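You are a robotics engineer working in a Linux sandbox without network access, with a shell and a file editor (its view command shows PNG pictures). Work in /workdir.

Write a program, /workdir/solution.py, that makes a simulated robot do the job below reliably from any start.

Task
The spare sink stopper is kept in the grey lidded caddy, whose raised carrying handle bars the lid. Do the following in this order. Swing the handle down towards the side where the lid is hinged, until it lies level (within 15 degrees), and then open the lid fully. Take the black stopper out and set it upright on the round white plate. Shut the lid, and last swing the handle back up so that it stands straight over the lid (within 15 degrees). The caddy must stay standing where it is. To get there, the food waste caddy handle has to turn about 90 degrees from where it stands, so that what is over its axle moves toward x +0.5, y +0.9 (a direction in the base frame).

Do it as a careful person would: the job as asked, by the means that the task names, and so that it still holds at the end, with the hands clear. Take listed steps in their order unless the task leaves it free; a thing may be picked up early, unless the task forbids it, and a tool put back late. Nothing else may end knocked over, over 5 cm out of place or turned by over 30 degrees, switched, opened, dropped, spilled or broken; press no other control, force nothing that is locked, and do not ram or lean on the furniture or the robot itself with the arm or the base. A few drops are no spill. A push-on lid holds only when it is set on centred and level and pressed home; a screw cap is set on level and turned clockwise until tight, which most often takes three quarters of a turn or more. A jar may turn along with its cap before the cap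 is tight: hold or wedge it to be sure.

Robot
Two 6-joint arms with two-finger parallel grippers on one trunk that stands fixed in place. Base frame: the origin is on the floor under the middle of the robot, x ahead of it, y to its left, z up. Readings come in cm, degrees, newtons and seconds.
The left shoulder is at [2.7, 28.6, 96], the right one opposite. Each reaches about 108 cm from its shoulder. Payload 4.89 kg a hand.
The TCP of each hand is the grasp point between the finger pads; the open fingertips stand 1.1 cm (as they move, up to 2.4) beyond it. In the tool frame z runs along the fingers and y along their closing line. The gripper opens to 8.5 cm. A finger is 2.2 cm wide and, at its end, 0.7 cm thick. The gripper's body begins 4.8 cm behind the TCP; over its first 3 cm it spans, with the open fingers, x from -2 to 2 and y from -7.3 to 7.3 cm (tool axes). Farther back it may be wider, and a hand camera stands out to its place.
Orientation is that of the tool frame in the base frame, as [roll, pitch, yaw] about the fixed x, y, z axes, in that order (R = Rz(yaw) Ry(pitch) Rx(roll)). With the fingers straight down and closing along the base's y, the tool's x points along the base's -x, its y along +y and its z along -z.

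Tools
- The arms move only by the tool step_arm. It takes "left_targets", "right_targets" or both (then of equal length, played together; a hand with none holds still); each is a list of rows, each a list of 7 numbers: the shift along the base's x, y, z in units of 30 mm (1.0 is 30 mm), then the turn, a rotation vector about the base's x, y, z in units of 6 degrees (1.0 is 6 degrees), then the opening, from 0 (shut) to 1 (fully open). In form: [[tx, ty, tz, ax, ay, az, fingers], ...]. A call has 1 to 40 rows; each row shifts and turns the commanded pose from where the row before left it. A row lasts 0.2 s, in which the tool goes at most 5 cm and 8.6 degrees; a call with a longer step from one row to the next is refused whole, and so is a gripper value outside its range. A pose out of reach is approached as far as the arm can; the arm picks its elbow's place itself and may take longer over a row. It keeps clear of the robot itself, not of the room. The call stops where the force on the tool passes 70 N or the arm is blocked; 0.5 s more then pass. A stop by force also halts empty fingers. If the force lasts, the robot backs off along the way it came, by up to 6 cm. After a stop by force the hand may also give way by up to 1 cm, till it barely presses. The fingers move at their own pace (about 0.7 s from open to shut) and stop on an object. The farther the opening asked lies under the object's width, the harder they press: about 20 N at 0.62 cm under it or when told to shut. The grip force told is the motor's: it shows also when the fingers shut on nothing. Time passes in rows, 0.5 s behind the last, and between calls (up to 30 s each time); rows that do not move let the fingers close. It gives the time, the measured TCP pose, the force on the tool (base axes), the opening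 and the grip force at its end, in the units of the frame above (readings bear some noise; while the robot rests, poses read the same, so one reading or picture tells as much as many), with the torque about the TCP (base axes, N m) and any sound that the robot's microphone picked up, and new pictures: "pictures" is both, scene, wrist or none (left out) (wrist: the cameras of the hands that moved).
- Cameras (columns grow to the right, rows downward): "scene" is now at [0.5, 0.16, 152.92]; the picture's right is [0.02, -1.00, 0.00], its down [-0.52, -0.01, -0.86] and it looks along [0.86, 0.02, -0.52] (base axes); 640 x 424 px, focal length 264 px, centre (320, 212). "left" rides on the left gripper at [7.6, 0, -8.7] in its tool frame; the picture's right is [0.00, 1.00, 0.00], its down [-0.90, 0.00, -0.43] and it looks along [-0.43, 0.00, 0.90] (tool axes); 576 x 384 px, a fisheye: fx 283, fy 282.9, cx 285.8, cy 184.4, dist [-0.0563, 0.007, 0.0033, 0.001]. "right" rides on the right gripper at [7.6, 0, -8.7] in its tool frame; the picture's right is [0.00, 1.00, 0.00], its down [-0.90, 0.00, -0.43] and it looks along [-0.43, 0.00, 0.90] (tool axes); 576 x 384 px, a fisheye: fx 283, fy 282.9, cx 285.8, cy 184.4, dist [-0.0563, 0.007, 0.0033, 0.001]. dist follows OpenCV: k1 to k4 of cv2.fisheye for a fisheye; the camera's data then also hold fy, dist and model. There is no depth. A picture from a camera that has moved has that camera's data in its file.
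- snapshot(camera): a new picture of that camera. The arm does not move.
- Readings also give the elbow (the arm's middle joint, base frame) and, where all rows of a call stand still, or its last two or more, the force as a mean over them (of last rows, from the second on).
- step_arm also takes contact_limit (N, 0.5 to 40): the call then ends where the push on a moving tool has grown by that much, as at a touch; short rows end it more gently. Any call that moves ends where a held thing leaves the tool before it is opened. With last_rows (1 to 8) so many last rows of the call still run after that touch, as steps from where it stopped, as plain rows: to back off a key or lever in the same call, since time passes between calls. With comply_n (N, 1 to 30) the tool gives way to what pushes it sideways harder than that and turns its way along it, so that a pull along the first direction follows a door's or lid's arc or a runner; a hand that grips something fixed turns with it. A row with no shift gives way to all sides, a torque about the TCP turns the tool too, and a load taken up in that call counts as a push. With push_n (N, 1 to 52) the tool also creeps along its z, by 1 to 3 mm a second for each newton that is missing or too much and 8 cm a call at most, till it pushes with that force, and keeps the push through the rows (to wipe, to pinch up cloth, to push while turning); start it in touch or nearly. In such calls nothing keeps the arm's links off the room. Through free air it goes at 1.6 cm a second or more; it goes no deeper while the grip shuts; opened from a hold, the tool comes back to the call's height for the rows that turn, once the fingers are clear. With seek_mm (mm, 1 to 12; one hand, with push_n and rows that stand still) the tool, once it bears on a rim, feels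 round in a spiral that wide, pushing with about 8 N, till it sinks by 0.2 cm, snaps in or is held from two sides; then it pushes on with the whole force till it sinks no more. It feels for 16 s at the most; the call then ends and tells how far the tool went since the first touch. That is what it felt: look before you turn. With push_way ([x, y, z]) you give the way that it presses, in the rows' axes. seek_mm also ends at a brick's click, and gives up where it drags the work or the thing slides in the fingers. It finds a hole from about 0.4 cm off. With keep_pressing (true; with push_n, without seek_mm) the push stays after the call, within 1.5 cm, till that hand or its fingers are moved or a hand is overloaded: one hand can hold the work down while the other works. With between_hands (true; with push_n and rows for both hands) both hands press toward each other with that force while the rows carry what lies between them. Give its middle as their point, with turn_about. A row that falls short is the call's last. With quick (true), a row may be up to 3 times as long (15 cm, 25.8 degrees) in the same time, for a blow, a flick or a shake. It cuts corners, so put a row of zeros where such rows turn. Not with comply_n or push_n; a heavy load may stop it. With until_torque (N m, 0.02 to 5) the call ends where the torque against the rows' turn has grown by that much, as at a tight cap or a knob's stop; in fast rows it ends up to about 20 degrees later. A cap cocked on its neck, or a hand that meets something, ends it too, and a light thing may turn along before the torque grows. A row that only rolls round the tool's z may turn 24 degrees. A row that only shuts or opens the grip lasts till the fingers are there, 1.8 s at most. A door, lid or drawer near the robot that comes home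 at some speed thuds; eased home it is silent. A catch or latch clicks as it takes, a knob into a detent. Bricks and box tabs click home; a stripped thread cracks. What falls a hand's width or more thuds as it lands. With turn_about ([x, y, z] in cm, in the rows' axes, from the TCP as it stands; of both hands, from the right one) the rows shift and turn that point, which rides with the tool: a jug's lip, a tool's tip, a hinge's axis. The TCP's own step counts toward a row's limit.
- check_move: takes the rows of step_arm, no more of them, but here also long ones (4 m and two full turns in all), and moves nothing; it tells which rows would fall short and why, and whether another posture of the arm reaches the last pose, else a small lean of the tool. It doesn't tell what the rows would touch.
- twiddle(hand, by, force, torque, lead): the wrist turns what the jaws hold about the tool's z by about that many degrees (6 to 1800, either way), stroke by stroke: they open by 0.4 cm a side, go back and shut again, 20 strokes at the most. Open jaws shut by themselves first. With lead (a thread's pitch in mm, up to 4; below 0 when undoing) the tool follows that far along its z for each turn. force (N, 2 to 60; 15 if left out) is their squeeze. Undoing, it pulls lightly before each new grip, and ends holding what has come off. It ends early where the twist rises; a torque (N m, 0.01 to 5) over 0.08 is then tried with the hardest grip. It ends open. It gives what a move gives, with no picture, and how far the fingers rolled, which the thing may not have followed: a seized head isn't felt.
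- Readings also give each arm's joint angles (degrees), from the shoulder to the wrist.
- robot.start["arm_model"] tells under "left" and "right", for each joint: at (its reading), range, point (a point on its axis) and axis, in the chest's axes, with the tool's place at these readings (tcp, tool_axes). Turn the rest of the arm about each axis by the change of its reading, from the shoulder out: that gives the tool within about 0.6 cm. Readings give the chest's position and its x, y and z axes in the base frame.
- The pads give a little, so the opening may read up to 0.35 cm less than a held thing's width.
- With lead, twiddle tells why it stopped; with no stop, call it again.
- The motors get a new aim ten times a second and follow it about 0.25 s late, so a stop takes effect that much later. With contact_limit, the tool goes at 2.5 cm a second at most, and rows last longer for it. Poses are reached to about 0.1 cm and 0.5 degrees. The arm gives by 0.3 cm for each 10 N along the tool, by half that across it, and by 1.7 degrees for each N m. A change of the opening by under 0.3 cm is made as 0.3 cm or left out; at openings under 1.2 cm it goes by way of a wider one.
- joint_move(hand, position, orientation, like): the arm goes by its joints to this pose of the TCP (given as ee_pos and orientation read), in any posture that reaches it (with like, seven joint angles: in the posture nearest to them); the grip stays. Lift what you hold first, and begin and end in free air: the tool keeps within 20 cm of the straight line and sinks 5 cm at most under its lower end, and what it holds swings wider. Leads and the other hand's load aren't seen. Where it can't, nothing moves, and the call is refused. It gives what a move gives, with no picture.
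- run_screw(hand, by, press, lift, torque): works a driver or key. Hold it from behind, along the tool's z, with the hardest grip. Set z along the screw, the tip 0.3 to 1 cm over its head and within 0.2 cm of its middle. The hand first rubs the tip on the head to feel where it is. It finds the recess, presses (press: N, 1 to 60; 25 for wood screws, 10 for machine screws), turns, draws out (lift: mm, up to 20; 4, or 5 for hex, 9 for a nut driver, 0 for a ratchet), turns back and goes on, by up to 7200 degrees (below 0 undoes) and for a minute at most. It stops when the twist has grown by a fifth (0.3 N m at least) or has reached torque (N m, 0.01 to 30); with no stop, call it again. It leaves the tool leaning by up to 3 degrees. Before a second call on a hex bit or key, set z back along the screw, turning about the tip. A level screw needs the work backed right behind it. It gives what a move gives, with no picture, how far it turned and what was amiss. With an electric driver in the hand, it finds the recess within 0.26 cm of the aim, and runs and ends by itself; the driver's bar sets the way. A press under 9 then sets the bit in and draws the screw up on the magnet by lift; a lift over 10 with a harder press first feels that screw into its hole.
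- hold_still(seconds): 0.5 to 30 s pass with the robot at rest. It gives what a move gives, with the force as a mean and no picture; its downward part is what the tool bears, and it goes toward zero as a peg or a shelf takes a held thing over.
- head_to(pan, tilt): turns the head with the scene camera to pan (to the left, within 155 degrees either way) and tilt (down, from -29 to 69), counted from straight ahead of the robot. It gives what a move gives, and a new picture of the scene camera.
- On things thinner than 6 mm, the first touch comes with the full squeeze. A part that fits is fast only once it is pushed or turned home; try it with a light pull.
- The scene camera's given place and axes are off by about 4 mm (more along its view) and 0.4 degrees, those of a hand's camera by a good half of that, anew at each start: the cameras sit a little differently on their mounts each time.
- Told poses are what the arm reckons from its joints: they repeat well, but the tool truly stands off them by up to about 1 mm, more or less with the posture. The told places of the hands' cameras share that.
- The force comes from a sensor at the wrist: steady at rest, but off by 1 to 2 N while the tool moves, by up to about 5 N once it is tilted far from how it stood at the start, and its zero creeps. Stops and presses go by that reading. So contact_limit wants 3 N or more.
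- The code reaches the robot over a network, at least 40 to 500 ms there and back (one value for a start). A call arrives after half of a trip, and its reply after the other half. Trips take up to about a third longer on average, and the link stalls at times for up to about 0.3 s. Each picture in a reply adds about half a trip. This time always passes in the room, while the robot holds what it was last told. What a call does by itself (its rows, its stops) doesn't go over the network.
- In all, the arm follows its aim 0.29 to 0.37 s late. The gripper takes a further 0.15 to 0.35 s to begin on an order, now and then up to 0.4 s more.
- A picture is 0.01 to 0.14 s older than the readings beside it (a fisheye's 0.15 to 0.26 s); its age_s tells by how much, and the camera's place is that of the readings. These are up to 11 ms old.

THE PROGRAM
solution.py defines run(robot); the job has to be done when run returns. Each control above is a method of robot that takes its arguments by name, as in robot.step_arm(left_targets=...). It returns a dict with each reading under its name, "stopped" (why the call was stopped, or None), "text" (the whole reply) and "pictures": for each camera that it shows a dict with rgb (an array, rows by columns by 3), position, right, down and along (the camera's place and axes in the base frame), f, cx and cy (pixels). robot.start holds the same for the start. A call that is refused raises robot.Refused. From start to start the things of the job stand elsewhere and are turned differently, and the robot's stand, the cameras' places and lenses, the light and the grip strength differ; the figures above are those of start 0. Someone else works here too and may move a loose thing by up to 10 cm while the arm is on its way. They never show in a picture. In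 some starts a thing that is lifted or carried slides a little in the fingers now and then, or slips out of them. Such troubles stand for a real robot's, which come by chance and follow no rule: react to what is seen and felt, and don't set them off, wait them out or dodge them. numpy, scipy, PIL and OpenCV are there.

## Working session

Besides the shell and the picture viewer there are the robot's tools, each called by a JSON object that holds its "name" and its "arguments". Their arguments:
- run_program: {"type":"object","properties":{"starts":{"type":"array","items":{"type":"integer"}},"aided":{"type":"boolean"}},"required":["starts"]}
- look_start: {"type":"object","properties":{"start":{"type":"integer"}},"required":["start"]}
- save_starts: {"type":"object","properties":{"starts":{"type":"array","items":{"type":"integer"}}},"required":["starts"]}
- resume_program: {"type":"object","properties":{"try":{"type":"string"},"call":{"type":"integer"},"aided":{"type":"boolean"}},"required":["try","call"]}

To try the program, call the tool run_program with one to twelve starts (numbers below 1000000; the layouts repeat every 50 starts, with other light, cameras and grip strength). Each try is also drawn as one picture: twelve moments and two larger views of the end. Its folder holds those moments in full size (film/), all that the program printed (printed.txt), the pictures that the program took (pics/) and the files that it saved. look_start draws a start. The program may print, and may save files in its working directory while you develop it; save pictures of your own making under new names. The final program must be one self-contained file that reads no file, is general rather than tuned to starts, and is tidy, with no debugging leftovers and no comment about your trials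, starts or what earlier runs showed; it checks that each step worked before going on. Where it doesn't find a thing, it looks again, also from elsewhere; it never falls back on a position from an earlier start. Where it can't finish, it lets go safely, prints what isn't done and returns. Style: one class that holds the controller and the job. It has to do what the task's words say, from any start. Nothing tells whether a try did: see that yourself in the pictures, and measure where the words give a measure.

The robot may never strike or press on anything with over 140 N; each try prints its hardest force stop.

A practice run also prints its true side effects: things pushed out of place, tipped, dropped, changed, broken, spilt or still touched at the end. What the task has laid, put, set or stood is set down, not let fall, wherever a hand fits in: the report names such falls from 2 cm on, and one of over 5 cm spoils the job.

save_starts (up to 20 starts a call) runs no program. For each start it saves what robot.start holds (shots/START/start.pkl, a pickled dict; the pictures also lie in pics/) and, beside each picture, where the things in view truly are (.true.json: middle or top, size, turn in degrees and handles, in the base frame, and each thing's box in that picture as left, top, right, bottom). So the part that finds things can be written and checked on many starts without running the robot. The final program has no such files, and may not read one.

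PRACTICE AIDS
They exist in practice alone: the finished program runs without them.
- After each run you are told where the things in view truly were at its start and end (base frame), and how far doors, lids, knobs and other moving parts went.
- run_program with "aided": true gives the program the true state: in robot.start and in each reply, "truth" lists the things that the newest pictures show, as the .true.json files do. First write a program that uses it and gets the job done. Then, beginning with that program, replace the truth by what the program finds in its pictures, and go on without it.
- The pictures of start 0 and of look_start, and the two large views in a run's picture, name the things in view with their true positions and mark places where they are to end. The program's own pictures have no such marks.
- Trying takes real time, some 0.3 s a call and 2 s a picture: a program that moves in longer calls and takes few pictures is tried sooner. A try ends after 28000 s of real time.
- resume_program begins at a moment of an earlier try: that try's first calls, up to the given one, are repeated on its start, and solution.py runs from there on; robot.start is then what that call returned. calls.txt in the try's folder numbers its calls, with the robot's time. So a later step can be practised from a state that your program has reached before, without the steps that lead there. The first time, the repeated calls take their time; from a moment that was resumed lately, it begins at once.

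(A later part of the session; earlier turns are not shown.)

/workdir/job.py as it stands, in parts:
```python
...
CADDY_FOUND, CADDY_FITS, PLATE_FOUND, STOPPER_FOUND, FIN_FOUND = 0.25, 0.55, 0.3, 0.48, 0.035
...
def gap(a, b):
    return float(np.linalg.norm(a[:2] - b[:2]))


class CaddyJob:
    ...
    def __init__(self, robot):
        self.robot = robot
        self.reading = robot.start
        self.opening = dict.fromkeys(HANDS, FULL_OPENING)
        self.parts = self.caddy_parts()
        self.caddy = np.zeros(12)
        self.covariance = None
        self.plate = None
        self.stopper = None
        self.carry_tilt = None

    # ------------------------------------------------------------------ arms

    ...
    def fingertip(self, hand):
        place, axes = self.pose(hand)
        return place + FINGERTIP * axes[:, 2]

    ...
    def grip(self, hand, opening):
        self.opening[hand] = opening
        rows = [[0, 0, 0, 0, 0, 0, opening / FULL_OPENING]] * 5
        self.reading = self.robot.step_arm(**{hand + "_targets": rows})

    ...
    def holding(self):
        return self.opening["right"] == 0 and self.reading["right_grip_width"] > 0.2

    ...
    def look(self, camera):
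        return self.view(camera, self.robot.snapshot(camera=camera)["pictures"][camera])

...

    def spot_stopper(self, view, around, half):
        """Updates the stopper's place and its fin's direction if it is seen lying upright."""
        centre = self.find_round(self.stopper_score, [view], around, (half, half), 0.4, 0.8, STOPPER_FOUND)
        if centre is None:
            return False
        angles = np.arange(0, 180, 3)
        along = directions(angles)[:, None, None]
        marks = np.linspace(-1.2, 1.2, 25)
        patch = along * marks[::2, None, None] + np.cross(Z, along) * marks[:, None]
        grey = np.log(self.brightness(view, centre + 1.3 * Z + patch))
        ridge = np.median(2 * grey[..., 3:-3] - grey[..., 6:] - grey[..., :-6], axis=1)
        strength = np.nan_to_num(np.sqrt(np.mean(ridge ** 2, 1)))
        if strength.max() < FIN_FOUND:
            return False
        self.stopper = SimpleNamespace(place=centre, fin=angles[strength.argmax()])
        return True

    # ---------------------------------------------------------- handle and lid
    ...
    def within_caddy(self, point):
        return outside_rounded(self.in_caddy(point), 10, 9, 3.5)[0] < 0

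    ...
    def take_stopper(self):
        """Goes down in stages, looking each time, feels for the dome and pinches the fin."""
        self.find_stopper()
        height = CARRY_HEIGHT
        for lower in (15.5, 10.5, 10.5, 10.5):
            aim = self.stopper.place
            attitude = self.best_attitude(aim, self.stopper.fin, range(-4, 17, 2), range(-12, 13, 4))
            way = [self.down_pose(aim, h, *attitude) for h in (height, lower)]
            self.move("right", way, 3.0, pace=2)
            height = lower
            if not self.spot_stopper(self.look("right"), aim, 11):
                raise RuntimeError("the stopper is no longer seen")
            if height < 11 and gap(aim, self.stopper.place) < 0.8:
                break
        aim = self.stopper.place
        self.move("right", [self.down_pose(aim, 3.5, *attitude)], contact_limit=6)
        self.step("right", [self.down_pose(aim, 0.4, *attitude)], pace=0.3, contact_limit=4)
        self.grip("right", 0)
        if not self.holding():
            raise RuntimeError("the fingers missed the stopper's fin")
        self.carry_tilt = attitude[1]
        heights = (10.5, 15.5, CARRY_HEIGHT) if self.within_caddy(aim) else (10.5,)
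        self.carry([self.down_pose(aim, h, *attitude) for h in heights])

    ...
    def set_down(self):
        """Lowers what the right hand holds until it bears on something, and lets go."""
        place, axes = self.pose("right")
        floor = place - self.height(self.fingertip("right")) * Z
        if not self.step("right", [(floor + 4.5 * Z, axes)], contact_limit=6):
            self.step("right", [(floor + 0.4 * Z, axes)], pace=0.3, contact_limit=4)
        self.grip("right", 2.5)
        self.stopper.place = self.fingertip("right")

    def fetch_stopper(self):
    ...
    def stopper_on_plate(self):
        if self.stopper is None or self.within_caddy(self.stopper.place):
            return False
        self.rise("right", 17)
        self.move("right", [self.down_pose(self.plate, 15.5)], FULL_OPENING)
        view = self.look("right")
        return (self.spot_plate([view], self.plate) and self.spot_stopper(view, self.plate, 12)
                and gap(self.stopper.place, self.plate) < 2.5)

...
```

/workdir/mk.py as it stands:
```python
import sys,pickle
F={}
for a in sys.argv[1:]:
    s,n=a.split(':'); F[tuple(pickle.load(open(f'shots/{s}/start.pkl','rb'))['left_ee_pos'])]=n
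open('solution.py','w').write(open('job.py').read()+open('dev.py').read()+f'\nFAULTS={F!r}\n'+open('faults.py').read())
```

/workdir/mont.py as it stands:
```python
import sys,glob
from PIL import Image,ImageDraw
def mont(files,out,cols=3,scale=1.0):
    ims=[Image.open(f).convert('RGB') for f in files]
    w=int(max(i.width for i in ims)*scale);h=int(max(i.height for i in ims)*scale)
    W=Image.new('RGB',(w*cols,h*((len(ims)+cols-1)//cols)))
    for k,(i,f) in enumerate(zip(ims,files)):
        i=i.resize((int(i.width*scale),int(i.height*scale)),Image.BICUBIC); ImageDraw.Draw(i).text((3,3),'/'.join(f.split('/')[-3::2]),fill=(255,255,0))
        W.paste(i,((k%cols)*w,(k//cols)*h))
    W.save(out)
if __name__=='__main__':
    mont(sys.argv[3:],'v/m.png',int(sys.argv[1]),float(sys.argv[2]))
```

{"name": "run_program", "arguments": {"starts": [1,2,3,4,5,6,7,8,9,10,11,12], "aided": true}}

```text
start 1: the program ran to its end; ended at 232 s after 103 calls; force stops 0; side effects: none; picture: runs/011_start1/film.png
truly, at the start (base frame, cm): food waste caddy handle middle [62.0, 10.0, 116.9], turned to 0.0 degrees (shut -94.0, open 94.0); food waste caddy lid middle [62.0, 9.9, 111.0], turned to -0.0 degrees (shut 0.0, open 108.0); side plate middle [58.4, -18.1, 92.5], turned 162.0 degrees
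truly, at the end (base frame, cm): food waste caddy handle middle [62.1, 10.1, 116.9], turned to -0.9 degrees (shut -94.0, open 94.0); food waste caddy lid middle [61.9, 9.9, 111.0], turned to -0.0 degrees (shut 0.0, open 108.0); sink stopper middle [59.0, -17.9, 93.1], turned -65.0 degrees; side plate middle [58.4, -18.1, 92.5], turned 162.0 degrees; food waste caddy middle [62.0, 9.9, 100.9], turned -30.0 degrees
truly, parts that move: food waste caddy handle turns from -94 (shut) to 94 (open) degrees: 0 at the start, -94 to 0 on the way, -0.9 at the end; food waste caddy lid turns from 0 (shut) to 108 (open) degrees: -0 at the start, -0 to 108 on the way, -0 at the end; spray bottle trigger turns from 0 (shut) to 20 (open) degrees: -0 at the start, -0 to -0 on the way, -0 at the end; kettle lid turns from 0 (shut) to 82 (open) degrees: -0 at the start, -0 to -0 on the way, -0 at the end; kettle switch turns from 0 (shut) to 14 (open) degrees: 0 at the start, 0 to 0 on the way, 0 at the end
fault drop_low
Setback: the fingers missed the stopper's fin
#54 ['heard: thud']
Setback: the stopper slipped out of the fingers

start 2: the program ran to its end; ended at 216 s after 90 calls; force stops 0; side effects: none; picture: runs/011_start2/film.png
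truly, at the start (base frame, cm): food waste caddy handle middle [57.0, 10.0, 116.9], turned to 0.0 degrees (shut -94.0, open 94.0); food waste caddy lid middle [57.0, 9.9, 111.0], turned to -0.0 degrees (shut 0.0, open 108.0); side plate middle [43.8, -33.6, 92.5], turned 26.0 degrees
truly, at the end (base frame, cm): food waste caddy handle middle [57.0, 9.9, 116.9], turned to 0.3 degrees (shut -94.0, open 94.0); food waste caddy lid middle [56.9, 9.8, 111.0], turned to -0.0 degrees (shut 0.0, open 108.0); sink stopper middle [44.4, -33.2, 93.1], turned -65.0 degrees; side plate middle [43.8, -33.6, 92.5], turned 26.0 degrees; food waste caddy middle [57.0, 9.9, 100.9], turned -30.0 degrees
truly, parts that move: food waste caddy handle turns from -94 (shut) to 94 (open) degrees: 0 at the start, -94 to 0.3 on the way, 0.3 at the end; food waste caddy lid turns from 0 (shut) to 108 (open) degrees: -0 at the start, -0 to 108 on the way, -0 at the end; spray bottle trigger turns from 0 (shut) to 20 (open) degrees: -0 at the start, -0 to -0 on the way, -0 at the end; kettle lid turns from 0 (shut) to 82 (open) degrees: -0 at the start, -0 to -0 on the way, -0 at the end; kettle switch turns from 0 (shut) to 14 (open) degrees: 0 at the start, 0 to 0 on the way, 0 at the end
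fault drop_high
Setback: the stopper slipped out of the fingers

start 3: the program ran to its end; ended at 209 s after 111 calls; force stops 0; side effects: stopper tipped; stopper was dropped, not set down; sink stopper was let fall 20 cm into its place; picture: runs/011_start3/film.png
truly, at the start (base frame, cm): food waste caddy handle middle [67.0, 5.0, 116.9], turned to 0.0 degrees (shut -94.0, open 94.0); food waste caddy lid middle [67.0, 4.9, 111.0], turned to -0.0 degrees (shut 0.0, open 108.0); side plate middle [50.7, -38.4, 92.5], turned -164.0 degrees
truly, at the end (base frame, cm): food waste caddy handle middle [71.7, 13.1, 106.8], turned to -94.0 degrees (shut -94.0, open 94.0); food waste caddy lid middle [73.5, 16.3, 119.4], turned to 108.0 degrees (shut 0.0, open 108.0); sink stopper middle [59.3, -12.9, 92.5], turned -81.0 degrees; side plate middle [50.7, -38.4, 92.5], turned -164.0 degrees; blue dish cloth middle [76.6, -48.6, 91.9], its own corners [[78.4, -48.9, 91.7], [68.5, -55.5, 91.9], [83.0, -54.3, 91.6], [82.3, -39.8, 91.8]], 73% lying open; kettle switch middle [87.8, -19.4, 95.3], turned to 0.0 degrees (shut 0.0, open 14.0); food waste caddy middle [67.0, 5.0, 100.9], turned -30.0 degrees; ice cube tray middle [74.0, -72.0, 93.1], turned -88.0 degrees
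truly, parts that move: food waste caddy handle turns from -94 (shut) to 94 (open) degrees: 0 at the start, -94 to 0 on the way, -94 at the end; food waste caddy lid turns from 0 (shut) to 108 (open) degrees: -0 at the start, -0 to 108 on the way, 108 at the end; spray bottle trigger turns from 0 (shut) to 20 (open) degrees: -0 at the start, -0 to -0 on the way, -0 at the end; kettle lid turns from 0 (shut) to 82 (open) degrees: -0 at the start, -0 to -0 on the way, -0 at the end; kettle switch turns from 0 (shut) to 14 (open) degrees: 0 at the start, 0 to 0 on the way, 0 at the end
fault drop_way
#42 ['heard: thud']
Setback: the stopper slipped out of the fingers
Setback: the stopper is not seen lying upright anywhere
Setback: the stopper is not seen lying upright anywhere
Setback: the stopper is not seen lying upright anywhere
Giving up, as it did not work in 4 tries. Not done: set the stopper on the plate; shut the lid; swing the handle up

start 4: the program ran to its end; ended at 182 s after 74 calls; force stops 0; side effects: stopper was dropped, not set down; sink stopper was let fall 9 cm into its place; picture: runs/011_start4/film.png
truly, at the start (base frame, cm): food waste caddy handle middle [67.0, 10.0, 116.9], turned to 0.0 degrees (shut -94.0, open 94.0); food waste caddy lid middle [67.0, 9.9, 111.0], turned to -0.0 degrees (shut 0.0, open 108.0); side plate middle [54.7, -33.3, 92.5], turned 82.0 degrees
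truly, at the end (base frame, cm): food waste caddy handle middle [67.0, 10.0, 116.9], turned to -0.6 degrees (shut -94.0, open 94.0); food waste caddy lid middle [66.9, 9.9, 111.0], turned to -0.0 degrees (shut 0.0, open 108.0); sink stopper middle [54.8, -33.4, 93.1], turned -65.0 degrees; side plate middle [54.7, -33.3, 92.5], turned 82.0 degrees; food waste caddy middle [67.0, 9.9, 100.9], turned -30.0 degrees
truly, parts that move: food waste caddy handle turns from -94 (shut) to 94 (open) degrees: 0 at the start, -94 to 0 on the way, -0.6 at the end; food waste caddy lid turns from 0 (shut) to 108 (open) degrees: -0 at the start, -0 to 108 on the way, -0 at the end; spray bottle trigger turns from 0 (shut) to 20 (open) degrees: -0 at the start, -0 to -0 on the way, -0 at the end; kettle lid turns from 0 (shut) to 82 (open) degrees: -0 at the start, -0 to -0 on the way, -0 at the end; kettle switch turns from 0 (shut) to 14 (open) degrees: 0 at the start, 0 to 0 on the way, 0 at the end
fault drop_plate
#42 ['heard: thud']
Setback: the stopper slipped out of the fingers

start 5: the program ran to its end; ended at 191 s after 76 calls; force stops 0; side effects: none; picture: runs/011_start5/film.png
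truly, at the start (base frame, cm): food waste caddy handle middle [67.0, 10.0, 116.9], turned to 0.0 degrees (shut -94.0, open 94.0); food waste caddy lid middle [67.0, 9.9, 111.0], turned to -0.0 degrees (shut 0.0, open 108.0); side plate middle [52.1, -29.8, 92.5], turned -56.0 degrees
truly, at the end (base frame, cm): food waste caddy handle middle [67.0, 9.9, 116.9], turned to 0.3 degrees (shut -94.0, open 94.0); food waste caddy lid middle [66.9, 9.9, 111.0], turned to -0.0 degrees (shut 0.0, open 108.0); sink stopper middle [51.3, -29.7, 93.1], turned -65.0 degrees; side plate middle [52.1, -29.8, 92.5], turned -56.0 degrees; food waste caddy middle [67.0, 9.9, 100.9], turned -30.0 degrees
truly, parts that move: food waste caddy handle turns from -94 (shut) to 94 (open) degrees: 0 at the start, -94 to 0.3 on the way, 0.3 at the end; food waste caddy lid turns from 0 (shut) to 108 (open) degrees: -0 at the start, -0 to 108 on the way, -0 at the end; kettle lid turns from 0 (shut) to 82 (open) degrees: -0 at the start, -0 to -0 on the way, -0 at the end; spray bottle trigger turns from 0 (shut) to 20 (open) degrees: -0 at the start, -0 to -0 on the way, -0 at the end; kettle switch turns from 0 (shut) to 14 (open) degrees: 0 at the start, 0 to 0 on the way, 0 at the end
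fault plate+

start 6: the program ran to its end; ended at 194 s after 81 calls; force stops 0; side effects: none; picture: runs/011_start6/film.png
truly, at the start (base frame, cm): food waste caddy handle middle [57.0, 15.0, 116.9], turned to 0.0 degrees (shut -94.0, open 94.0); food waste caddy lid middle [57.0, 14.9, 111.0], turned to -0.0 degrees (shut 0.0, open 108.0); side plate middle [39.9, -30.8, 92.5], turned -88.0 degrees
truly, at the end (base frame, cm): food waste caddy handle middle [57.1, 15.1, 116.9], turned to -1.4 degrees (shut -94.0, open 94.0); food waste caddy lid middle [56.9, 14.8, 111.0], turned to -0.0 degrees (shut 0.0, open 108.0); sink stopper middle [40.0, -30.6, 93.1], turned -65.0 degrees; side plate middle [39.9, -30.8, 92.5], turned -88.0 degrees; food waste caddy middle [57.0, 14.9, 100.9], turned -30.0 degrees
truly, parts that move: food waste caddy handle turns from -94 (shut) to 94 (open) degrees: 0 at the start, -94 to 0 on the way, -1.4 at the end; food waste caddy lid turns from 0 (shut) to 108 (open) degrees: -0 at the start, -0 to 108 on the way, -0 at the end; spray bottle trigger turns from 0 (shut) to 20 (open) degrees: -0 at the start, -0 to -0 on the way, -0 at the end; kettle lid turns from 0 (shut) to 82 (open) degrees: -0 at the start, -0 to -0 on the way, -0 at the end; kettle switch turns from 0 (shut) to 14 (open) degrees: 0 at the start, 0 to 0 on the way, 0 at the end
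fault caddy
Setback: the caddy has been moved

start 7: the program ran to its end; ended at 193 s after 74 calls; force stops 0; side effects: none; picture: runs/011_start7/film.png
truly, at the start (base frame, cm): food waste caddy handle middle [57.0, 10.0, 116.9], turned to 0.0 degrees (shut -94.0, open 94.0); food waste caddy lid middle [57.0, 9.9, 111.0], turned to -0.0 degrees (shut 0.0, open 108.0); side plate middle [44.9, -27.7, 92.5], turned -158.0 degrees
truly, at the end (base frame, cm): food waste caddy handle middle [57.0, 9.9, 116.9], turned to 0.4 degrees (shut -94.0, open 94.0); food waste caddy lid middle [56.9, 9.9, 111.0], turned to -0.0 degrees (shut 0.0, open 108.0); sink stopper middle [44.6, -27.3, 93.1], turned -65.0 degrees; side plate middle [44.9, -27.7, 92.5], turned -158.0 degrees; food waste caddy middle [57.0, 9.9, 100.9], turned -30.0 degrees
truly, parts that move: food waste caddy handle turns from -94 (shut) to 94 (open) degrees: 0 at the start, -94 to 0.4 on the way, 0.4 at the end; food waste caddy lid turns from 0 (shut) to 108 (open) degrees: -0 at the start, -0 to 108 on the way, -0 at the end; spray bottle trigger turns from 0 (shut) to 20 (open) degrees: -0 at the start, -0 to -0 on the way, -0 at the end; kettle lid turns from 0 (shut) to 82 (open) degrees: -0 at the start, -0 to -0 on the way, -0 at the end; kettle switch turns from 0 (shut) to 14 (open) degrees: 0 at the start, 0 to 0 on the way, 0 at the end
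fault handle_half
Setback: injected

start 8: the program ran to its end; ended at 194 s after 75 calls; force stops 0; side effects: none; picture: runs/011_start8/film.png
truly, at the start (base frame, cm): food waste caddy handle middle [62.0, 5.0, 116.9], turned to 0.0 degrees (shut -94.0, open 94.0); food waste caddy lid middle [62.0, 4.9, 111.0], turned to -0.0 degrees (shut 0.0, open 108.0); side plate middle [48.6, -31.6, 92.5], turned 47.0 degrees
truly, at the end (base frame, cm): food waste caddy handle middle [62.0, 5.0, 116.9], turned to -0.2 degrees (shut -94.0, open 94.0); food waste caddy lid middle [62.0, 4.8, 111.0], turned to -0.0 degrees (shut 0.0, open 108.0); sink stopper middle [49.2, -30.9, 93.1], turned -65.0 degrees; side plate middle [48.6, -31.6, 92.5], turned 47.0 degrees; food waste caddy middle [62.0, 4.9, 100.9], turned -30.0 degrees
truly, parts that move: food waste caddy handle turns from -94 (shut) to 94 (open) degrees: 0 at the start, -94 to 0 on the way, -0.2 at the end; food waste caddy lid turns from 0 (shut) to 108 (open) degrees: -0 at the start, -0 to 108 on the way, -0 at the end; spray bottle trigger turns from 0 (shut) to 20 (open) degrees: -0 at the start, -0 to -0 on the way, -0 at the end; kettle lid turns from 0 (shut) to 82 (open) degrees: -0 at the start, -0 to -0 on the way, -0 at the end; kettle switch turns from 0 (shut) to 14 (open) degrees: 0 at the start, 0 to 0 on the way, 0 at the end
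fault lid_half
Setback: injected

start 9: the program ran to its end; ended at 189 s after 82 calls; force stops 0; side effects: none; picture: runs/011_start9/film.png
truly, at the start (base frame, cm): food waste caddy handle middle [62.0, 15.0, 116.9], turned to 0.0 degrees (shut -94.0, open 94.0); food waste caddy lid middle [62.0, 14.9, 111.0], turned to -0.0 degrees (shut 0.0, open 108.0); side plate middle [65.0, -13.9, 92.5], turned -111.0 degrees
truly, at the end (base frame, cm): food waste caddy handle middle [62.0, 15.0, 116.9], turned to -0.3 degrees (shut -94.0, open 94.0); food waste caddy lid middle [61.9, 14.9, 111.0], turned to -0.0 degrees (shut 0.0, open 108.0); sink stopper middle [65.4, -13.8, 93.1], turned -65.0 degrees; side plate middle [65.0, -13.9, 92.5], turned -111.0 degrees; food waste caddy middle [62.0, 14.9, 100.9], turned -30.0 degrees
truly, parts that move: food waste caddy handle turns from -94 (shut) to 94 (open) degrees: 0 at the start, -94 to 0 on the way, -0.3 at the end; food waste caddy lid turns from 0 (shut) to 108 (open) degrees: -0 at the start, -0 to 108 on the way, -0 at the end; spray bottle trigger turns from 0 (shut) to 20 (open) degrees: -0 at the start, -0 to -0 on the way, -0 at the end; kettle lid turns from 0 (shut) to 82 (open) degrees: -0 at the start, -0 to -0 on the way, -0 at the end; kettle switch turns from 0 (shut) to 14 (open) degrees: 0 at the start, 0 to 0 on the way, 0 at the end
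fault blind

start 10: the program ran to its end; ended at 186 s after 70 calls; force stops 0; side effects: stopper was dropped, not set down; sink stopper was let fall 21 cm into its place; picture: runs/011_start10/film.png
truly, at the start (base frame, cm): food waste caddy handle middle [67.0, 15.0, 116.9], turned to 0.0 degrees (shut -94.0, open 94.0); food waste caddy lid middle [67.0, 14.9, 111.0], turned to -0.0 degrees (shut 0.0, open 108.0); side plate middle [53.9, -25.3, 92.5], turned -117.0 degrees
truly, at the end (base frame, cm): food waste caddy handle middle [71.7, 23.1, 106.8], turned to -94.0 degrees (shut -94.0, open 94.0); food waste caddy lid middle [73.5, 26.3, 119.4], turned to 108.0 degrees (shut 0.0, open 108.0); sink stopper middle [69.5, 16.9, 92.8], turned -14.0 degrees; side plate middle [53.9, -25.3, 92.5], turned -117.0 degrees; food waste caddy middle [67.0, 15.0, 100.9], turned -30.0 degrees; kettle switch middle [87.8, -9.4, 95.3], turned to 0.0 degrees (shut 0.0, open 14.0); spray bottle middle [107.5, 18.5, 105.0], turned -70.0 degrees; kettle lid middle [98.8, -9.8, 113.0], turned to -0.0 degrees (shut 0.0, open 82.0); washing up bowl middle [96.5, 43.5, 99.0], turned -90.0 degrees; kettle middle [97.3, -12.2, 102.9], turned -120.0 degrees; mug middle [106.5, 6.5, 96.2], turned 180.0 degrees; kettle base middle [98.9, -9.5, 92.6], turned -120.0 degrees
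truly, parts that move: food waste caddy handle turns from -94 (shut) to 94 (open) degrees: 0 at the start, -94 to 0 on the way, -94 at the end; food waste caddy lid turns from 0 (shut) to 108 (open) degrees: -0 at the start, -0 to 108 on the way, 108 at the end; spray bottle trigger turns from 0 (shut) to 20 (open) degrees: -0 at the start, -0 to -0 on the way, -0 at the end; kettle lid turns from 0 (shut) to 82 (open) degrees: -0 at the start, -0 to -0 on the way, -0 at the end; kettle switch turns from 0 (shut) to 14 (open) degrees: 0 at the start, 0 to 0 on the way, 0 at the end
fault drop_rim
#42 ['heard: thud']
Setback: the stopper slipped out of the fingers
Setback: the stopper is no longer seen
Setback: the stopper is no longer seen
Setback: the stopper is no longer seen
Giving up, as it did not work in 4 tries. Not done: set the stopper on the plate; shut the lid; swing the handle up

start 11: the program ran to its end; ended at 188 s after 76 calls; force stops 0; side effects: none; picture: runs/011_start11/film.png
truly, at the start (base frame, cm): food waste caddy handle middle [62.0, 10.0, 116.9], turned to 0.0 degrees (shut -94.0, open 94.0); food waste caddy lid middle [62.0, 9.9, 111.0], turned to -0.0 degrees (shut 0.0, open 108.0); side plate middle [48.8, -22.3, 92.5], turned -8.0 degrees
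truly, at the end (base frame, cm): food waste caddy handle middle [62.0, 10.0, 116.9], turned to -0.2 degrees (shut -94.0, open 94.0); food waste caddy lid middle [61.9, 9.8, 111.0], turned to -0.0 degrees (shut 0.0, open 108.0); sink stopper middle [48.9, -22.4, 93.1], turned -64.0 degrees; side plate middle [48.8, -22.3, 92.5], turned -8.0 degrees; food waste caddy middle [62.0, 9.9, 100.9], turned -30.0 degrees
truly, parts that move: food waste caddy handle turns from -94 (shut) to 94 (open) degrees: 0 at the start, -94 to 0 on the way, -0.2 at the end; food waste caddy lid turns from 0 (shut) to 108 (open) degrees: -0 at the start, -0 to 108 on the way, -0 at the end; spray bottle trigger turns from 0 (shut) to 20 (open) degrees: -0 at the start, -0 to -0 on the way, -0 at the end; kettle lid turns from 0 (shut) to 82 (open) degrees: -0 at the start, -0 to -0 on the way, -0 at the end; kettle switch turns from 0 (shut) to 14 (open) degrees: 0 at the start, 0 to 0 on the way, 0 at the end
fault plate-

start 12: the program ran to its end; ended at 236 s after 94 calls; force stops 0; side effects: none; picture: runs/011_start12/film.png
truly, at the start (base frame, cm): food waste caddy handle middle [62.0, 15.0, 116.9], turned to 0.0 degrees (shut -94.0, open 94.0); food waste caddy lid middle [62.0, 14.9, 111.0], turned to -0.0 degrees (shut 0.0, open 108.0); side plate middle [51.4, -23.9, 92.5], turned -170.0 degrees
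truly, at the end (base frame, cm): food waste caddy handle middle [62.0, 15.0, 116.9], turned to -0.4 degrees (shut -94.0, open 94.0); food waste caddy lid middle [61.9, 14.8, 111.0], turned to -0.0 degrees (shut 0.0, open 108.0); sink stopper middle [50.9, -23.7, 93.1], turned -64.0 degrees; side plate middle [51.0, -23.7, 92.5], turned -175.0 degrees; food waste caddy middle [62.0, 14.9, 100.9], turned -30.0 degrees
truly, parts that move: food waste caddy handle turns from -94 (shut) to 94 (open) degrees: 0 at the start, -94 to 0 on the way, -0.4 at the end; food waste caddy lid turns from 0 (shut) to 108 (open) degrees: -0 at the start, -0 to 108 on the way, -0 at the end; spray bottle trigger turns from 0 (shut) to 20 (open) degrees: -0 at the start, -0 to -0 on the way, -0 at the end; kettle lid turns from 0 (shut) to 82 (open) degrees: -0 at the start, -0 to -0 on the way, -0 at the end; kettle switch turns from 0 (shut) to 14 (open) degrees: 0 at the start, 0 to 0 on the way, 0 at the end
fault drop_edge
#42 ['heard: thud']
Setback: the stopper slipped out of the fingers
```

```bash
cd /workdir; for s in 1; do echo == $s; sed -n '/^#31/,/^#66/p' runs/011_start$s/log.txt | cut -c1-190; done;  echo; sed -n '/FAULT/,$p' runs/011_start10/log.txt | cut -c1-190 | head -24; ls runs/011_start10/pics runs/011_start3/pics
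```

```text
== 1
#31 t=86.6 right n=12 p=[61.46, 10.22, 117.05] F=[0.5, 0.1, 0.3] w=3.97/0.0 q=[36, 31, 0, 50, 93, 99, -79]  
  round stopper_score [62.27  9.99 92.12] 0.77 [62.0, 10.0, 92.8] -90.0 0
  stopper True namespace(place=array([62.27,  9.99, 92.12]), fin=np.int64(90))
  attitude [-70.   4.   0.] 1.2
#33 t=89.3 right n=5 p=[62.04, 9.99, 109.22] F=[0.2, 0.2, -0.7] w=2.96/0.0 q=[34, 35, 0, 52, 91, 94, -76]  
  round stopper_score [62.27 10.09 92.12] 0.84 [62.0, 10.0, 92.8] -90.0 0
  stopper True namespace(place=array([62.27, 10.09, 92.12]), fin=np.int64(90))
  attitude [-70.   4.   0.] 1.22
#35 t=91.6 right n=4 p=[62.27, 10.25, 104.31] F=[0.6, 0.3, -0.5] w=2.96/0.1 q=[34, 40, 0, 51, 89, 94, -76]  
  round stopper_score [62.07 10.19 92.12] 0.98 [62.0, 10.0, 92.8] -90.0 0
  stopper True namespace(place=array([62.07, 10.19, 92.12]), fin=np.int64(90))
#37 t=95.4 right n=3 p=[61.97, 10.33, 97.16] F=[0.3, 0.2, -0.2] w=2.96/0.1 q=[34, 40, 0, 60, 99, 94, -76]  
#38 t=98.1 right n=11 p=[62.01, 10.35, 95.06] F=[0.5, -0.6, 0.4] w=2.96/0.0 q=[34, 41, 0, 62, 102, 94, -76] STOP stopped in row 10 (right hand): the force on the tool changed by as much as w
#39 t=100.7 right n=5 p=[61.98, 10.36, 95.11] F=[-0.2, 0.3, 1.2] w=0.0/17.1 q=[34, 41, 0, 62, 102, 94, -76]  
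#40 t=102.9 right n=5 p=[61.98, 10.36, 95.14] F=[0.5, 0.7, 0.5] w=2.48/0.2 q=[34, 41, 0, 62, 102, 94, -76]  
#41 t=104.5 right n=4 p=[61.96, 10.36, 104.21] F=[0.2, 0.3, -0.7] w=2.48/0.0 q=[34, 39, 0, 51, 90, 94, -76]  
#42 t=105.4 left n=1 p=[41.91, 33.21, 131.8] F=[0.7, -0.1, -0.1] w=8.48/0.1 q=[-22, -29, 0, 92, 79, 71, -49]  
#43 t=107.2 right n=5 p=[61.97, 10.33, 117.19] F=[0.6, 0.5, 0.2] w=2.48/0.0 q=[34, 45, 0, 22, 66, 94, -76]  
#44 t=108.6 right n=3 p=[61.45, 10.18, 117.17] F=[-0.5, -0.4, 0.0] w=4.0/0.1 q=[36, 31, 0, 50, 93, 98, -79]  
  round stopper_score [60.57 12.79 92.12] 0.58 [60.4, 12.6, 92.8] -92.0 0
  stopper True namespace(place=array([60.57, 12.79, 92.12]), fin=np.int64(90))
  attitude [-75.  -4.   0.] 0.89
#46 t=111.7 right n=7 p=[60.42, 12.54, 109.24] F=[0.5, 0.4, 0.9] w=3.01/0.0 q=[34, 34, 0, 55, 95, 86, -71]  
  round stopper_score [60.57 12.79 92.12] 0.61 [60.4, 12.6, 92.8] -92.0 0
  stopper True namespace(place=array([60.57, 12.79, 92.12]), fin=np.int64(90))
  attitude [-75.  -4.   0.] 0.89
#48 t=114.0 right n=4 p=[60.63, 12.52, 104.2] F=[0.4, -0.3, 0.3] w=3.01/0.0 q=[34, 38, 0, 54, 93, 86, -71]  
  round stopper_score [60.47 12.79 92.12] 0.7 [60.4, 12.6, 92.8] -92.0 0
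  stopper True namespace(place=array([60.47, 12.79, 92.12]), fin=np.int64(90))
#50 t=117.8 right n=3 p=[60.51, 12.69, 97.22] F=[0.3, -0.7, 0.5] w=3.01/0.2 q=[34, 39, 0, 62, 103, 86, -71]  
#51 t=120.3 right n=11 p=[60.52, 12.64, 95.11] F=[-0.8, 0.3, 0.8] w=3.01/0.0 q=[34, 40, 0, 64, 105, 86, -71] STOP stopped in row 10 (right hand): the force on the tool changed by as much as 
#52 t=123.1 right n=5 p=[60.52, 12.62, 95.21] F=[0.8, 0.0, 1.3] w=0.45/23.8 q=[34, 40, 0, 64, 105, 86, -71]  
FAULT drop_low
#53 t=124.9 right n=5 p=[60.5, 12.65, 104.17] F=[0.4, -0.2, -1.5] w=0.4/23.0 q=[34, 38, 0, 54, 93, 86, -71]  
#54 t=126.8 right n=4 p=[60.5, 12.65, 104.13] F=[1.0, -0.9, -0.3] w=1.68/0.0 q=[34, 38, 0, 55, 94, 86, -71]  ['heard: thud']
#55 t=128.8 right n=4 p=[60.5, 12.65, 104.13] F=[1.0, -0.7, -0.5] w=0.0/21.6 q=[34, 38, 0, 55, 94, 86, -71]  
#56 t=131.0 right n=7 p=[60.09, 12.31, 117.09] F=[0.6, 0.4, 0.0] w=0.0/21.9 q=[34, 28, 0, 55, 99, 86, -71]  
#57 t=133.1 right n=5 p=[60.09, 12.31, 117.11] F=[0.6, 0.2, 0.3] w=2.48/0.0 q=[34, 28, 0, 55, 99, 86, -71]  
#58 t=134.1 left n=1 p=[41.85, 33.27, 131.83] F=[1.3, 0.1, 0.1] w=8.48/0.0 q=[-22, -29, 0, 92, 79, 71, -49]  
#59 t=135.1 right n=1 p=[60.09, 12.28, 117.22] F=[1.1, 0.5, -0.2] w=2.48/0.1 q=[34, 28, 0, 55, 99, 86, -71]  
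#60 t=136.5 right n=3 p=[59.9, 12.82, 117.14] F=[0.4, 0.4, 0.6] w=4.0/0.1 q=[38, 32, 0, 48, 93, 99, -77]  
  round stopper_score [60.81 12.81 92.12] 0.58 [60.7, 12.7, 92.8] -75.0 0
  stopper True namespace(place=array([60.81, 12.81, 92.12]), fin=np.int64(105))
  attitude [-75.  -4.   0.] 0.77
#62 t=139.8 right n=7 p=[60.69, 12.51, 109.23] F=[0.2, 0.2, 1.0] w=3.01/0.0 q=[34, 34, 0, 54, 95, 86, -71]  
  round stopper_score [60.81 12.91 92.12] 0.61 [60.7, 12.7, 92.8] -75.0 0
  stopper True namespace(place=array([60.81, 12.91, 92.12]), fin=np.int64(105))
  attitude [-75.  -4.   0.] 0.69
#64 t=142.3 right n=4 p=[60.88, 12.72, 104.19] F=[1.0, -0.1, -0.1] w=3.01/0.0 q=[34, 38, 0, 53, 93, 86, -71]  
  round stopper_score [60.71 12.81 92.12] 0.76 [60.7, 12.7, 92.8] -75.0 0
  stopper True namespace(place=array([60.71, 12.81, 92.12]), fin=np.int64(108))
#66 t=146.1 right n=3 p=[60.78, 12.67, 97.17] F=[0.0, 0.0, 0.4] w=3.01/0.0 q=[34, 39, 0, 62, 103, 86, -71]  

FAULT drop_rim
#41 t=126.2 right n=5 p=[63.91, 6.03, 117.28] F=[0.9, -1.5, 0.2] w=0.43/19.0 q=[32, 26, 0, 58, 102, 96, -79]  
#42 t=128.5 right n=4 p=[63.91, 6.05, 117.29] F=[0.8, -1.6, 0.9] w=1.68/0.0 q=[32, 26, 0, 58, 102, 96, -79]  ['heard: thud']
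#43 t=130.7 right n=4 p=[63.91, 6.05, 117.28] F=[0.9, -1.5, 0.7] w=0.0/17.7 q=[32, 26, 0, 58, 102, 96, -79]  
#44 t=135.5 right n=19 p=[53.64, -25.58, 104.6] F=[0.6, -0.5, 0.8] w=0.0/17.9 q=[6, 1, 0, 104, 107, 96, -109]  
#45 t=138.1 right n=5 p=[53.63, -25.56, 104.58] F=[0.5, -0.7, 0.6] w=2.48/0.0 q=[6, 1, 0, 104, 107, 96, -109]  
#46 t=139.4 right n=1 p=[53.63, -25.56, 104.58] F=[0.7, -0.6, 0.6] w=2.48/0.0 q=[6, 1, 0, 104, 107, 96, -109]  
#47 t=140.8 right n=2 p=[53.61, -25.58, 108.58] F=[0.8, -0.3, 0.5] w=2.48/0.1 q=[6, 0, 0, 100, 101, 96, -109]  
#48 t=142.6 right n=1 p=[53.47, -25.51, 109.47] F=[1.1, -1.1, 1.1] w=8.51/0.0 q=[8, -3, 0, 103, 107, 98, -108]  
  round plate_score [ 54.2  -25.    93.48] 0.49 [53.9, -25.3, 92.5] -117.0 0
  round stopper_score [ 59.7  -29.    92.38] 0.23 [69.5, 16.9, 92.8] -14.0 0
  stopper False namespace(place=array([ 53.75, -25.8 , 102.21]), fin=np.int64(90))
#50 t=144.6 left n=1 p=[46.86, 38.04, 132.08] F=[-0.1, 1.0, -0.2] w=8.48/0.1 q=[-27, -23, 0, 88, 80, 69, -54]  
#51 t=146.3 right n=3 p=[53.47, -25.53, 117.44] F=[0.8, -1.3, 1.0] w=8.51/0.1 q=[8, -4, 0, 92, 95, 98, -108]  
#52 t=148.4 right n=2 p=[53.04, -25.44, 117.33] F=[1.0, -1.4, 1.7] w=3.96/0.0 q=[8, -9, 0, 100, 107, 99, -107]  
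  round stopper_score [ 37.75 -22.4   92.38] 0.68 [69.5, 16.9, 92.8] -14.0 0
  stopper False namespace(place=array([ 53.75, -25.8 , 102.21]), fin=np.int64(90))
#54 t=151.0 right n=1 p=[53.0, -25.45, 117.46] F=[1.0, -1.5, 1.4] w=3.96/0.0 q=[8, -9, 0, 100, 107, 99, -107]  
#55 t=155.1 right n=15 p=[66.5, 14.86, 117.53] F=[0.1, -1.8, 1.2] w=3.96/0.2 q=[36, 46, 0, 24, 82, 98, -78]  
  round stopper_score [70.13 16.87 92.38] 0.72 [69.5, 16.9, 92.8] -14.0 0
  stopper True namespace(place=array([70.13, 16.87, 92.38]), fin=np.int64(165))
  attitude [ 5. 16.  8.] 1.16
#57 t=160.9 right n=15 p=[69.32, 16.36, 109.25] F=[0.7, -1.4, 0.4] w=2.97/0.0 q=[34, 40, 0, 51, 114, 90, -153]  
  round stopper_score [69.73 17.07 92.38] 0.94 [69.5, 16.9, 92.8] -14.0 0
runs/011_start10/pics:
000_left.json
000_left.png
000_right.json
000_right.png
000_scene.json
000_scene.png
004_left.json
004_left.png
007_left.json
007_left.png
009_left.json
009_left.png
012_scene.json
012_scene.png
013_right.json
013_right.png
024_left.json
024_left.png
027_left.json
027_left.png
030_scene.json
030_scene.png
031_right.json
031_right.png
039_left.json
039_left.png
043_right.json
043_right.png
045_right.json
045_right.png
048_right.json
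048_right.png
065_right.json
065_right.png
069_right.json
069_right.png
073_right.json
073_right.png
076_right.json
076_right.png
080_right.json
080_right.png
083_right.json
083_right.png
087_right.json
087_right.png
090_right.json
090_right.png

runs/011_start3/pics:
000_left.json
000_left.png
000_right.json
000_right.png
000_scene.json
000_scene.png
004_left.json
004_left.png
007_left.json
007_left.png
009_left.json
009_left.png
012_scene.json
012_scene.png
013_right.json
013_right.png
024_left.json
024_left.png
026_left.json
026_left.png
029_scene.json
029_scene.png
030_right.json
030_right.png
038_left.json
038_left.png
042_right.json
042_right.png
044_right.json
044_right.png
047_right.json
047_right.png
064_right.json
064_right.png
069_right.json
069_right.png
073_right.json
073_right.png
075_right.json
075_right.png
078_right.json
078_right.png
082_right.json
082_right.png
086_right.json
086_right.png
088_right.json
088_right.png
092_right.json
092_right.png
096_right.json
096_right.png
099_right.json
099_right.png
103_right.json
103_right.png
106_right.json
106_right.png
110_right.json
110_right.png
112_right.json
112_right.png
117_right.json
117_right.png
120_right.json
120_right.png
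124_right.json
124_right.png
127_right.json
127_right.png
130_right.json
130_right.png
134_right.json
134_right.png
136_right.json
136_right.png
```

```bash
cd /workdir; sed -n '/^#57/,$p' runs/011_start10/log.txt | cut -c1-150 | head -24; echo; sed -n '/FAULT/,$p' runs/011_start3/log.txt | grep -E "round|stopper" | cut -c1-150 | head -14; python mont.py 3 0.8 runs/011_start10/pics/{065,069,073,076}_right.png runs/011_start3/pics/{064,069,073,075,078}_right.png; ls runs/011_start10/pics/*right.png | wc -l
```

```text
#57 t=160.9 right n=15 p=[69.32, 16.36, 109.25] F=[0.7, -1.4, 0.4] w=2.97/0.0 q=[34, 40, 0, 51, 114, 90, -153]  
  round stopper_score [69.73 17.07 92.38] 0.94 [69.5, 16.9, 92.8] -14.0 0
  stopper False namespace(place=array([70.13, 16.87, 92.38]), fin=np.int64(165))
#59 t=163.0 left n=1 p=[46.86, 38.05, 132.06] F=[0.1, 0.9, -0.6] w=8.48/0.0 q=[-27, -23, 0, 88, 80, 69, -54]  
#60 t=164.8 right n=3 p=[69.35, 16.37, 117.46] F=[0.2, -2.4, 0.1] w=2.97/0.1 q=[34, 41, 0, 37, 101, 90, -153]  
#61 t=167.9 right n=11 p=[69.34, 16.67, 117.2] F=[1.3, -1.6, 0.4] w=3.96/0.1 q=[36, 58, 0, 3, 75, 98, -89]  
  round stopper_score [70.13 16.97 92.38] 0.73 [69.5, 16.9, 92.8] -14.0 0
  stopper True namespace(place=array([70.13, 16.97, 92.38]), fin=np.int64(165))
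  attitude [ 5. 16.  8.] 1.07
#63 t=173.2 right n=13 p=[69.33, 16.46, 109.4] F=[0.5, -1.9, 0.8] w=2.97/0.1 q=[34, 40, 0, 51, 114, 90, -152]  
  round stopper_score [69.83 17.07 92.38] 0.93 [69.5, 16.9, 92.8] -14.0 0
  stopper False namespace(place=array([70.13, 16.97, 92.38]), fin=np.int64(165))
#65 t=175.2 left n=1 p=[46.86, 38.0, 132.06] F=[0.0, 1.0, -0.5] w=8.48/0.1 q=[-26, -22, 0, 88, 80, 70, -53]  
#66 t=176.9 right n=3 p=[69.33, 16.46, 117.41] F=[0.1, -2.0, 0.2] w=2.97/0.2 q=[34, 41, 0, 37, 101, 90, -152]  
#67 t=180.1 right n=11 p=[69.47, 16.77, 117.37] F=[0.7, -1.6, 0.9] w=3.96/0.1 q=[36, 58, 0, 3, 75, 98, -92]  
  round stopper_score [70.13 16.97 92.38] 0.73 [69.5, 16.9, 92.8] -14.0 0
  stopper True namespace(place=array([70.13, 16.97, 92.38]), fin=np.int64(168))
  attitude [ 5. 16.  8.] 1.07
#69 t=185.2 right n=13 p=[69.23, 16.49, 109.27] F=[0.4, -1.9, 0.8] w=2.97/0.0 q=[34, 40, 0, 52, 114, 90, -152]  
  round stopper_score [69.73 17.07 92.38] 0.93 [69.5, 16.9, 92.8] -14.0 0
  stopper False namespace(place=array([70.13, 16.97, 92.38]), fin=np.int64(168))

  round plate_score [ 51.4  -38.8   93.39] 0.49 [50.7, -38.4, 92.5] -164.0 0
  round stopper_score [ 52.7  -44.9   92.29] 0.22 [59.3, -12.9, 92.5] -81.0 167
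  stopper False namespace(place=array([ 50.57, -39.08, 102.06]), fin=np.int64(90))
  round stopper_score [ 37.37 -33.78  92.29] 0.31 [59.3, -12.9, 92.5] -81.0 167
  stopper False namespace(place=array([ 50.57, -39.08, 102.06]), fin=np.int64(90))
  round stopper_score [ 59.54 -12.89  92.29] 0.59 [59.3, -12.9, 92.5] -81.0 167
  stopper False namespace(place=array([ 50.57, -39.08, 102.06]), fin=np.int64(90))
  round stopper_score [ 59.47 -13.2   92.29] 0.52 [59.3, -12.9, 92.5] -81.0 167
  stopper False namespace(place=array([ 50.57, -39.08, 102.06]), fin=np.int64(90))
  round stopper_score [ 37.8  -45.7   92.29] 0.29 [59.3, -12.9, 92.5] -81.0 167
  stopper False namespace(place=array([ 50.57, -39.08, 102.06]), fin=np.int64(90))
  round stopper_score [ 79.   -45.6   92.29] 0.34 [59.3, -12.9, 92.5] -81.0 167
  stopper False namespace(place=array([ 50.57, -39.08, 102.06]), fin=np.int64(90))
  round stopper_score [ 51.5  -45.    92.29] 0.35 [59.3, -12.9, 92.5] -81.0 167
14
```

View /workdir/v/m.png

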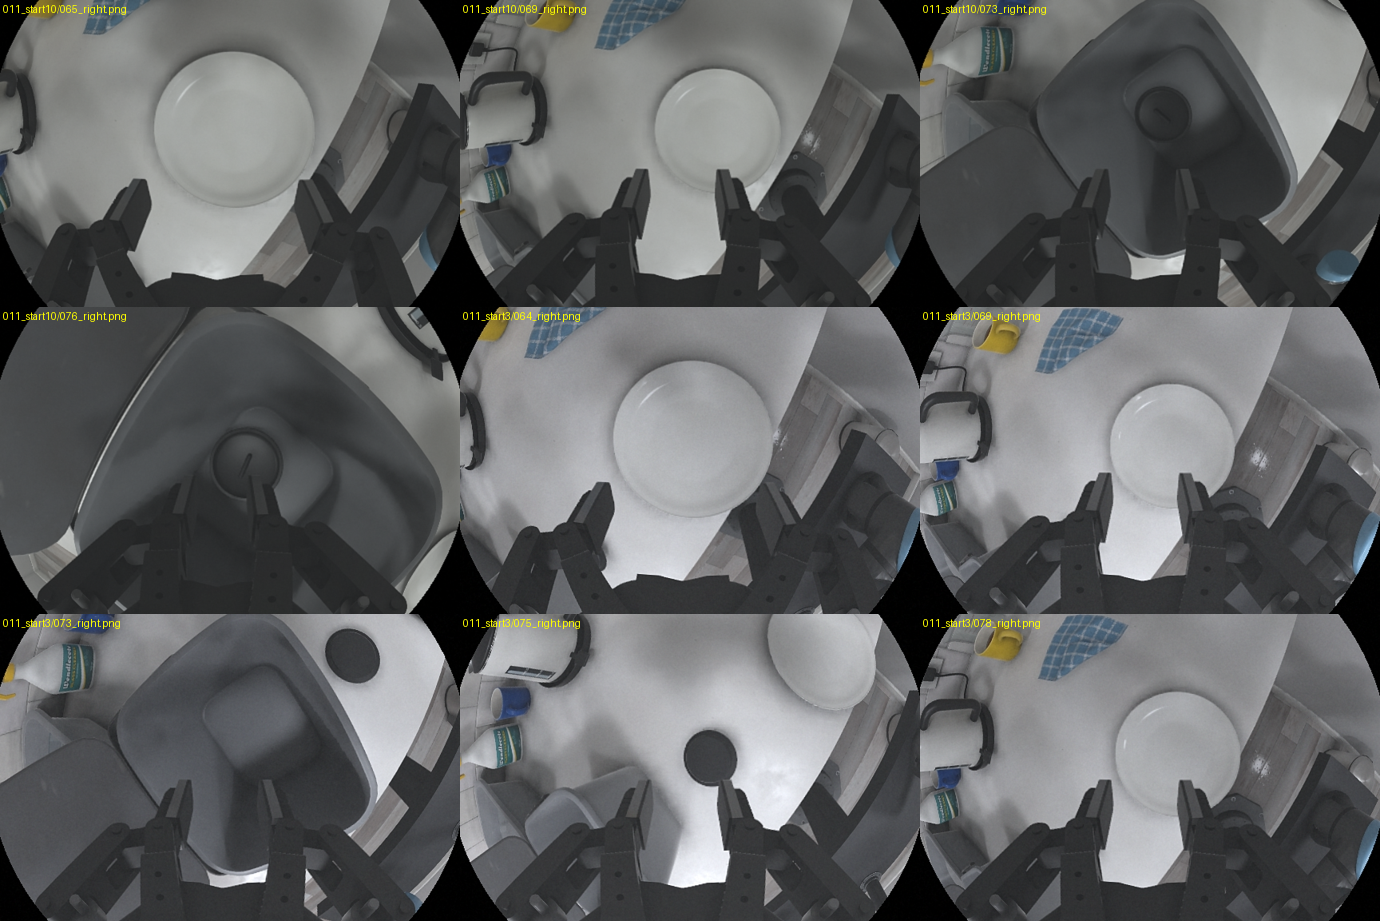

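```bash
cd /workdir; cp job.py job_v1.py; python - <<'E'
s=open('job.py').read()
def rep(a,b):
    global s
    assert s.count(a)==1,(a,s.count(a)); s=s.replace(a,b)
rep('''    def spot_stopper(self, view, around, half):
        """Updates the stopper's place and its fin's direction if it is seen lying upright."""
''','''    def spot_stopper(self, view, around, half, fin=None):
        """Updates the stopper's place and its fin's direction if it is seen lying upright.

        Its fin has to show, unless `fin` tells the direction in which it was seen just before.
        """
''')
rep('''        if strength.max() < FIN_FOUND:
            return False
        self.stopper = SimpleNamespace(place=centre, fin=angles[strength.argmax()])
        return True
''','''        if strength.max() > FIN_FOUND:
            fin = angles[strength.argmax()]
        if fin is not None:
            self.stopper = SimpleNamespace(place=centre, fin=fin)
        return fin is not None
''')
rep('''            if not self.spot_stopper(self.look("right"), aim, 11):
                raise RuntimeError("the stopper is no longer seen")
            if height < 11 and gap(aim, self.stopper.place) < 0.8:
                break
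''','''            if not self.spot_stopper(self.look("right"), aim, 11, self.stopper.fin):
                raise RuntimeError("the stopper is no longer seen")
            if height < 11 and gap(aim, self.stopper.place) < 0.8:
                break
        else:
            raise RuntimeError("the hand does not get over the stopper")
''')
rep('''        self.carry_tilt = None
''','''        self.carry_tilt = None
        self.laid_gently = False
''')
rep('''        self.carry_tilt = attitude[1]
''','''        self.carry_tilt, self.laid_gently = attitude[1], False
''')
rep('''        self.grip("right", 2.5)
        self.stopper.place = self.fingertip("right")
''','''        self.laid_gently = self.holding()
        self.grip("right", 2.5)
        self.stopper.place = self.fingertip("right")
''')
rep('''        if self.stopper is None or self.within_caddy(self.stopper.place):
            return False
''','''        """A stopper that fell there does not count: it has to be taken and set down again."""
        if not self.laid_gently or self.within_caddy(self.stopper.place):
            return False
''')
open('job.py','w').write(s)
E
for f in runs/0{09,10,11}*/log.txt; do grep -m1 place $f; done | awk '{print $NF}' | sort -n | tr '\n' ' '
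python mk.py 10:drop_rim 4:drop_plate 13:drop_inner 14:drop_outer 15:drop_way 17:drop_way 18:lid_low 19:caddy_lid 20:plate_far 21:drop_rim 24:drop_inner 25:drop_edge; python -c "import solution"
```

```text
0.32 0.35 0.35 0.36 0.36 0.37 0.39 0.39 0.39 0.4 0.4 0.4 0.41 0.41 0.41 0.41 0.42 0.42 0.42 0.44 0.45 0.45 0.46 0.46 0.47 0.47 0.47 0.52 0.53 0.54 0.54 0.54 0.55 0.55 0.59 0.59 
```

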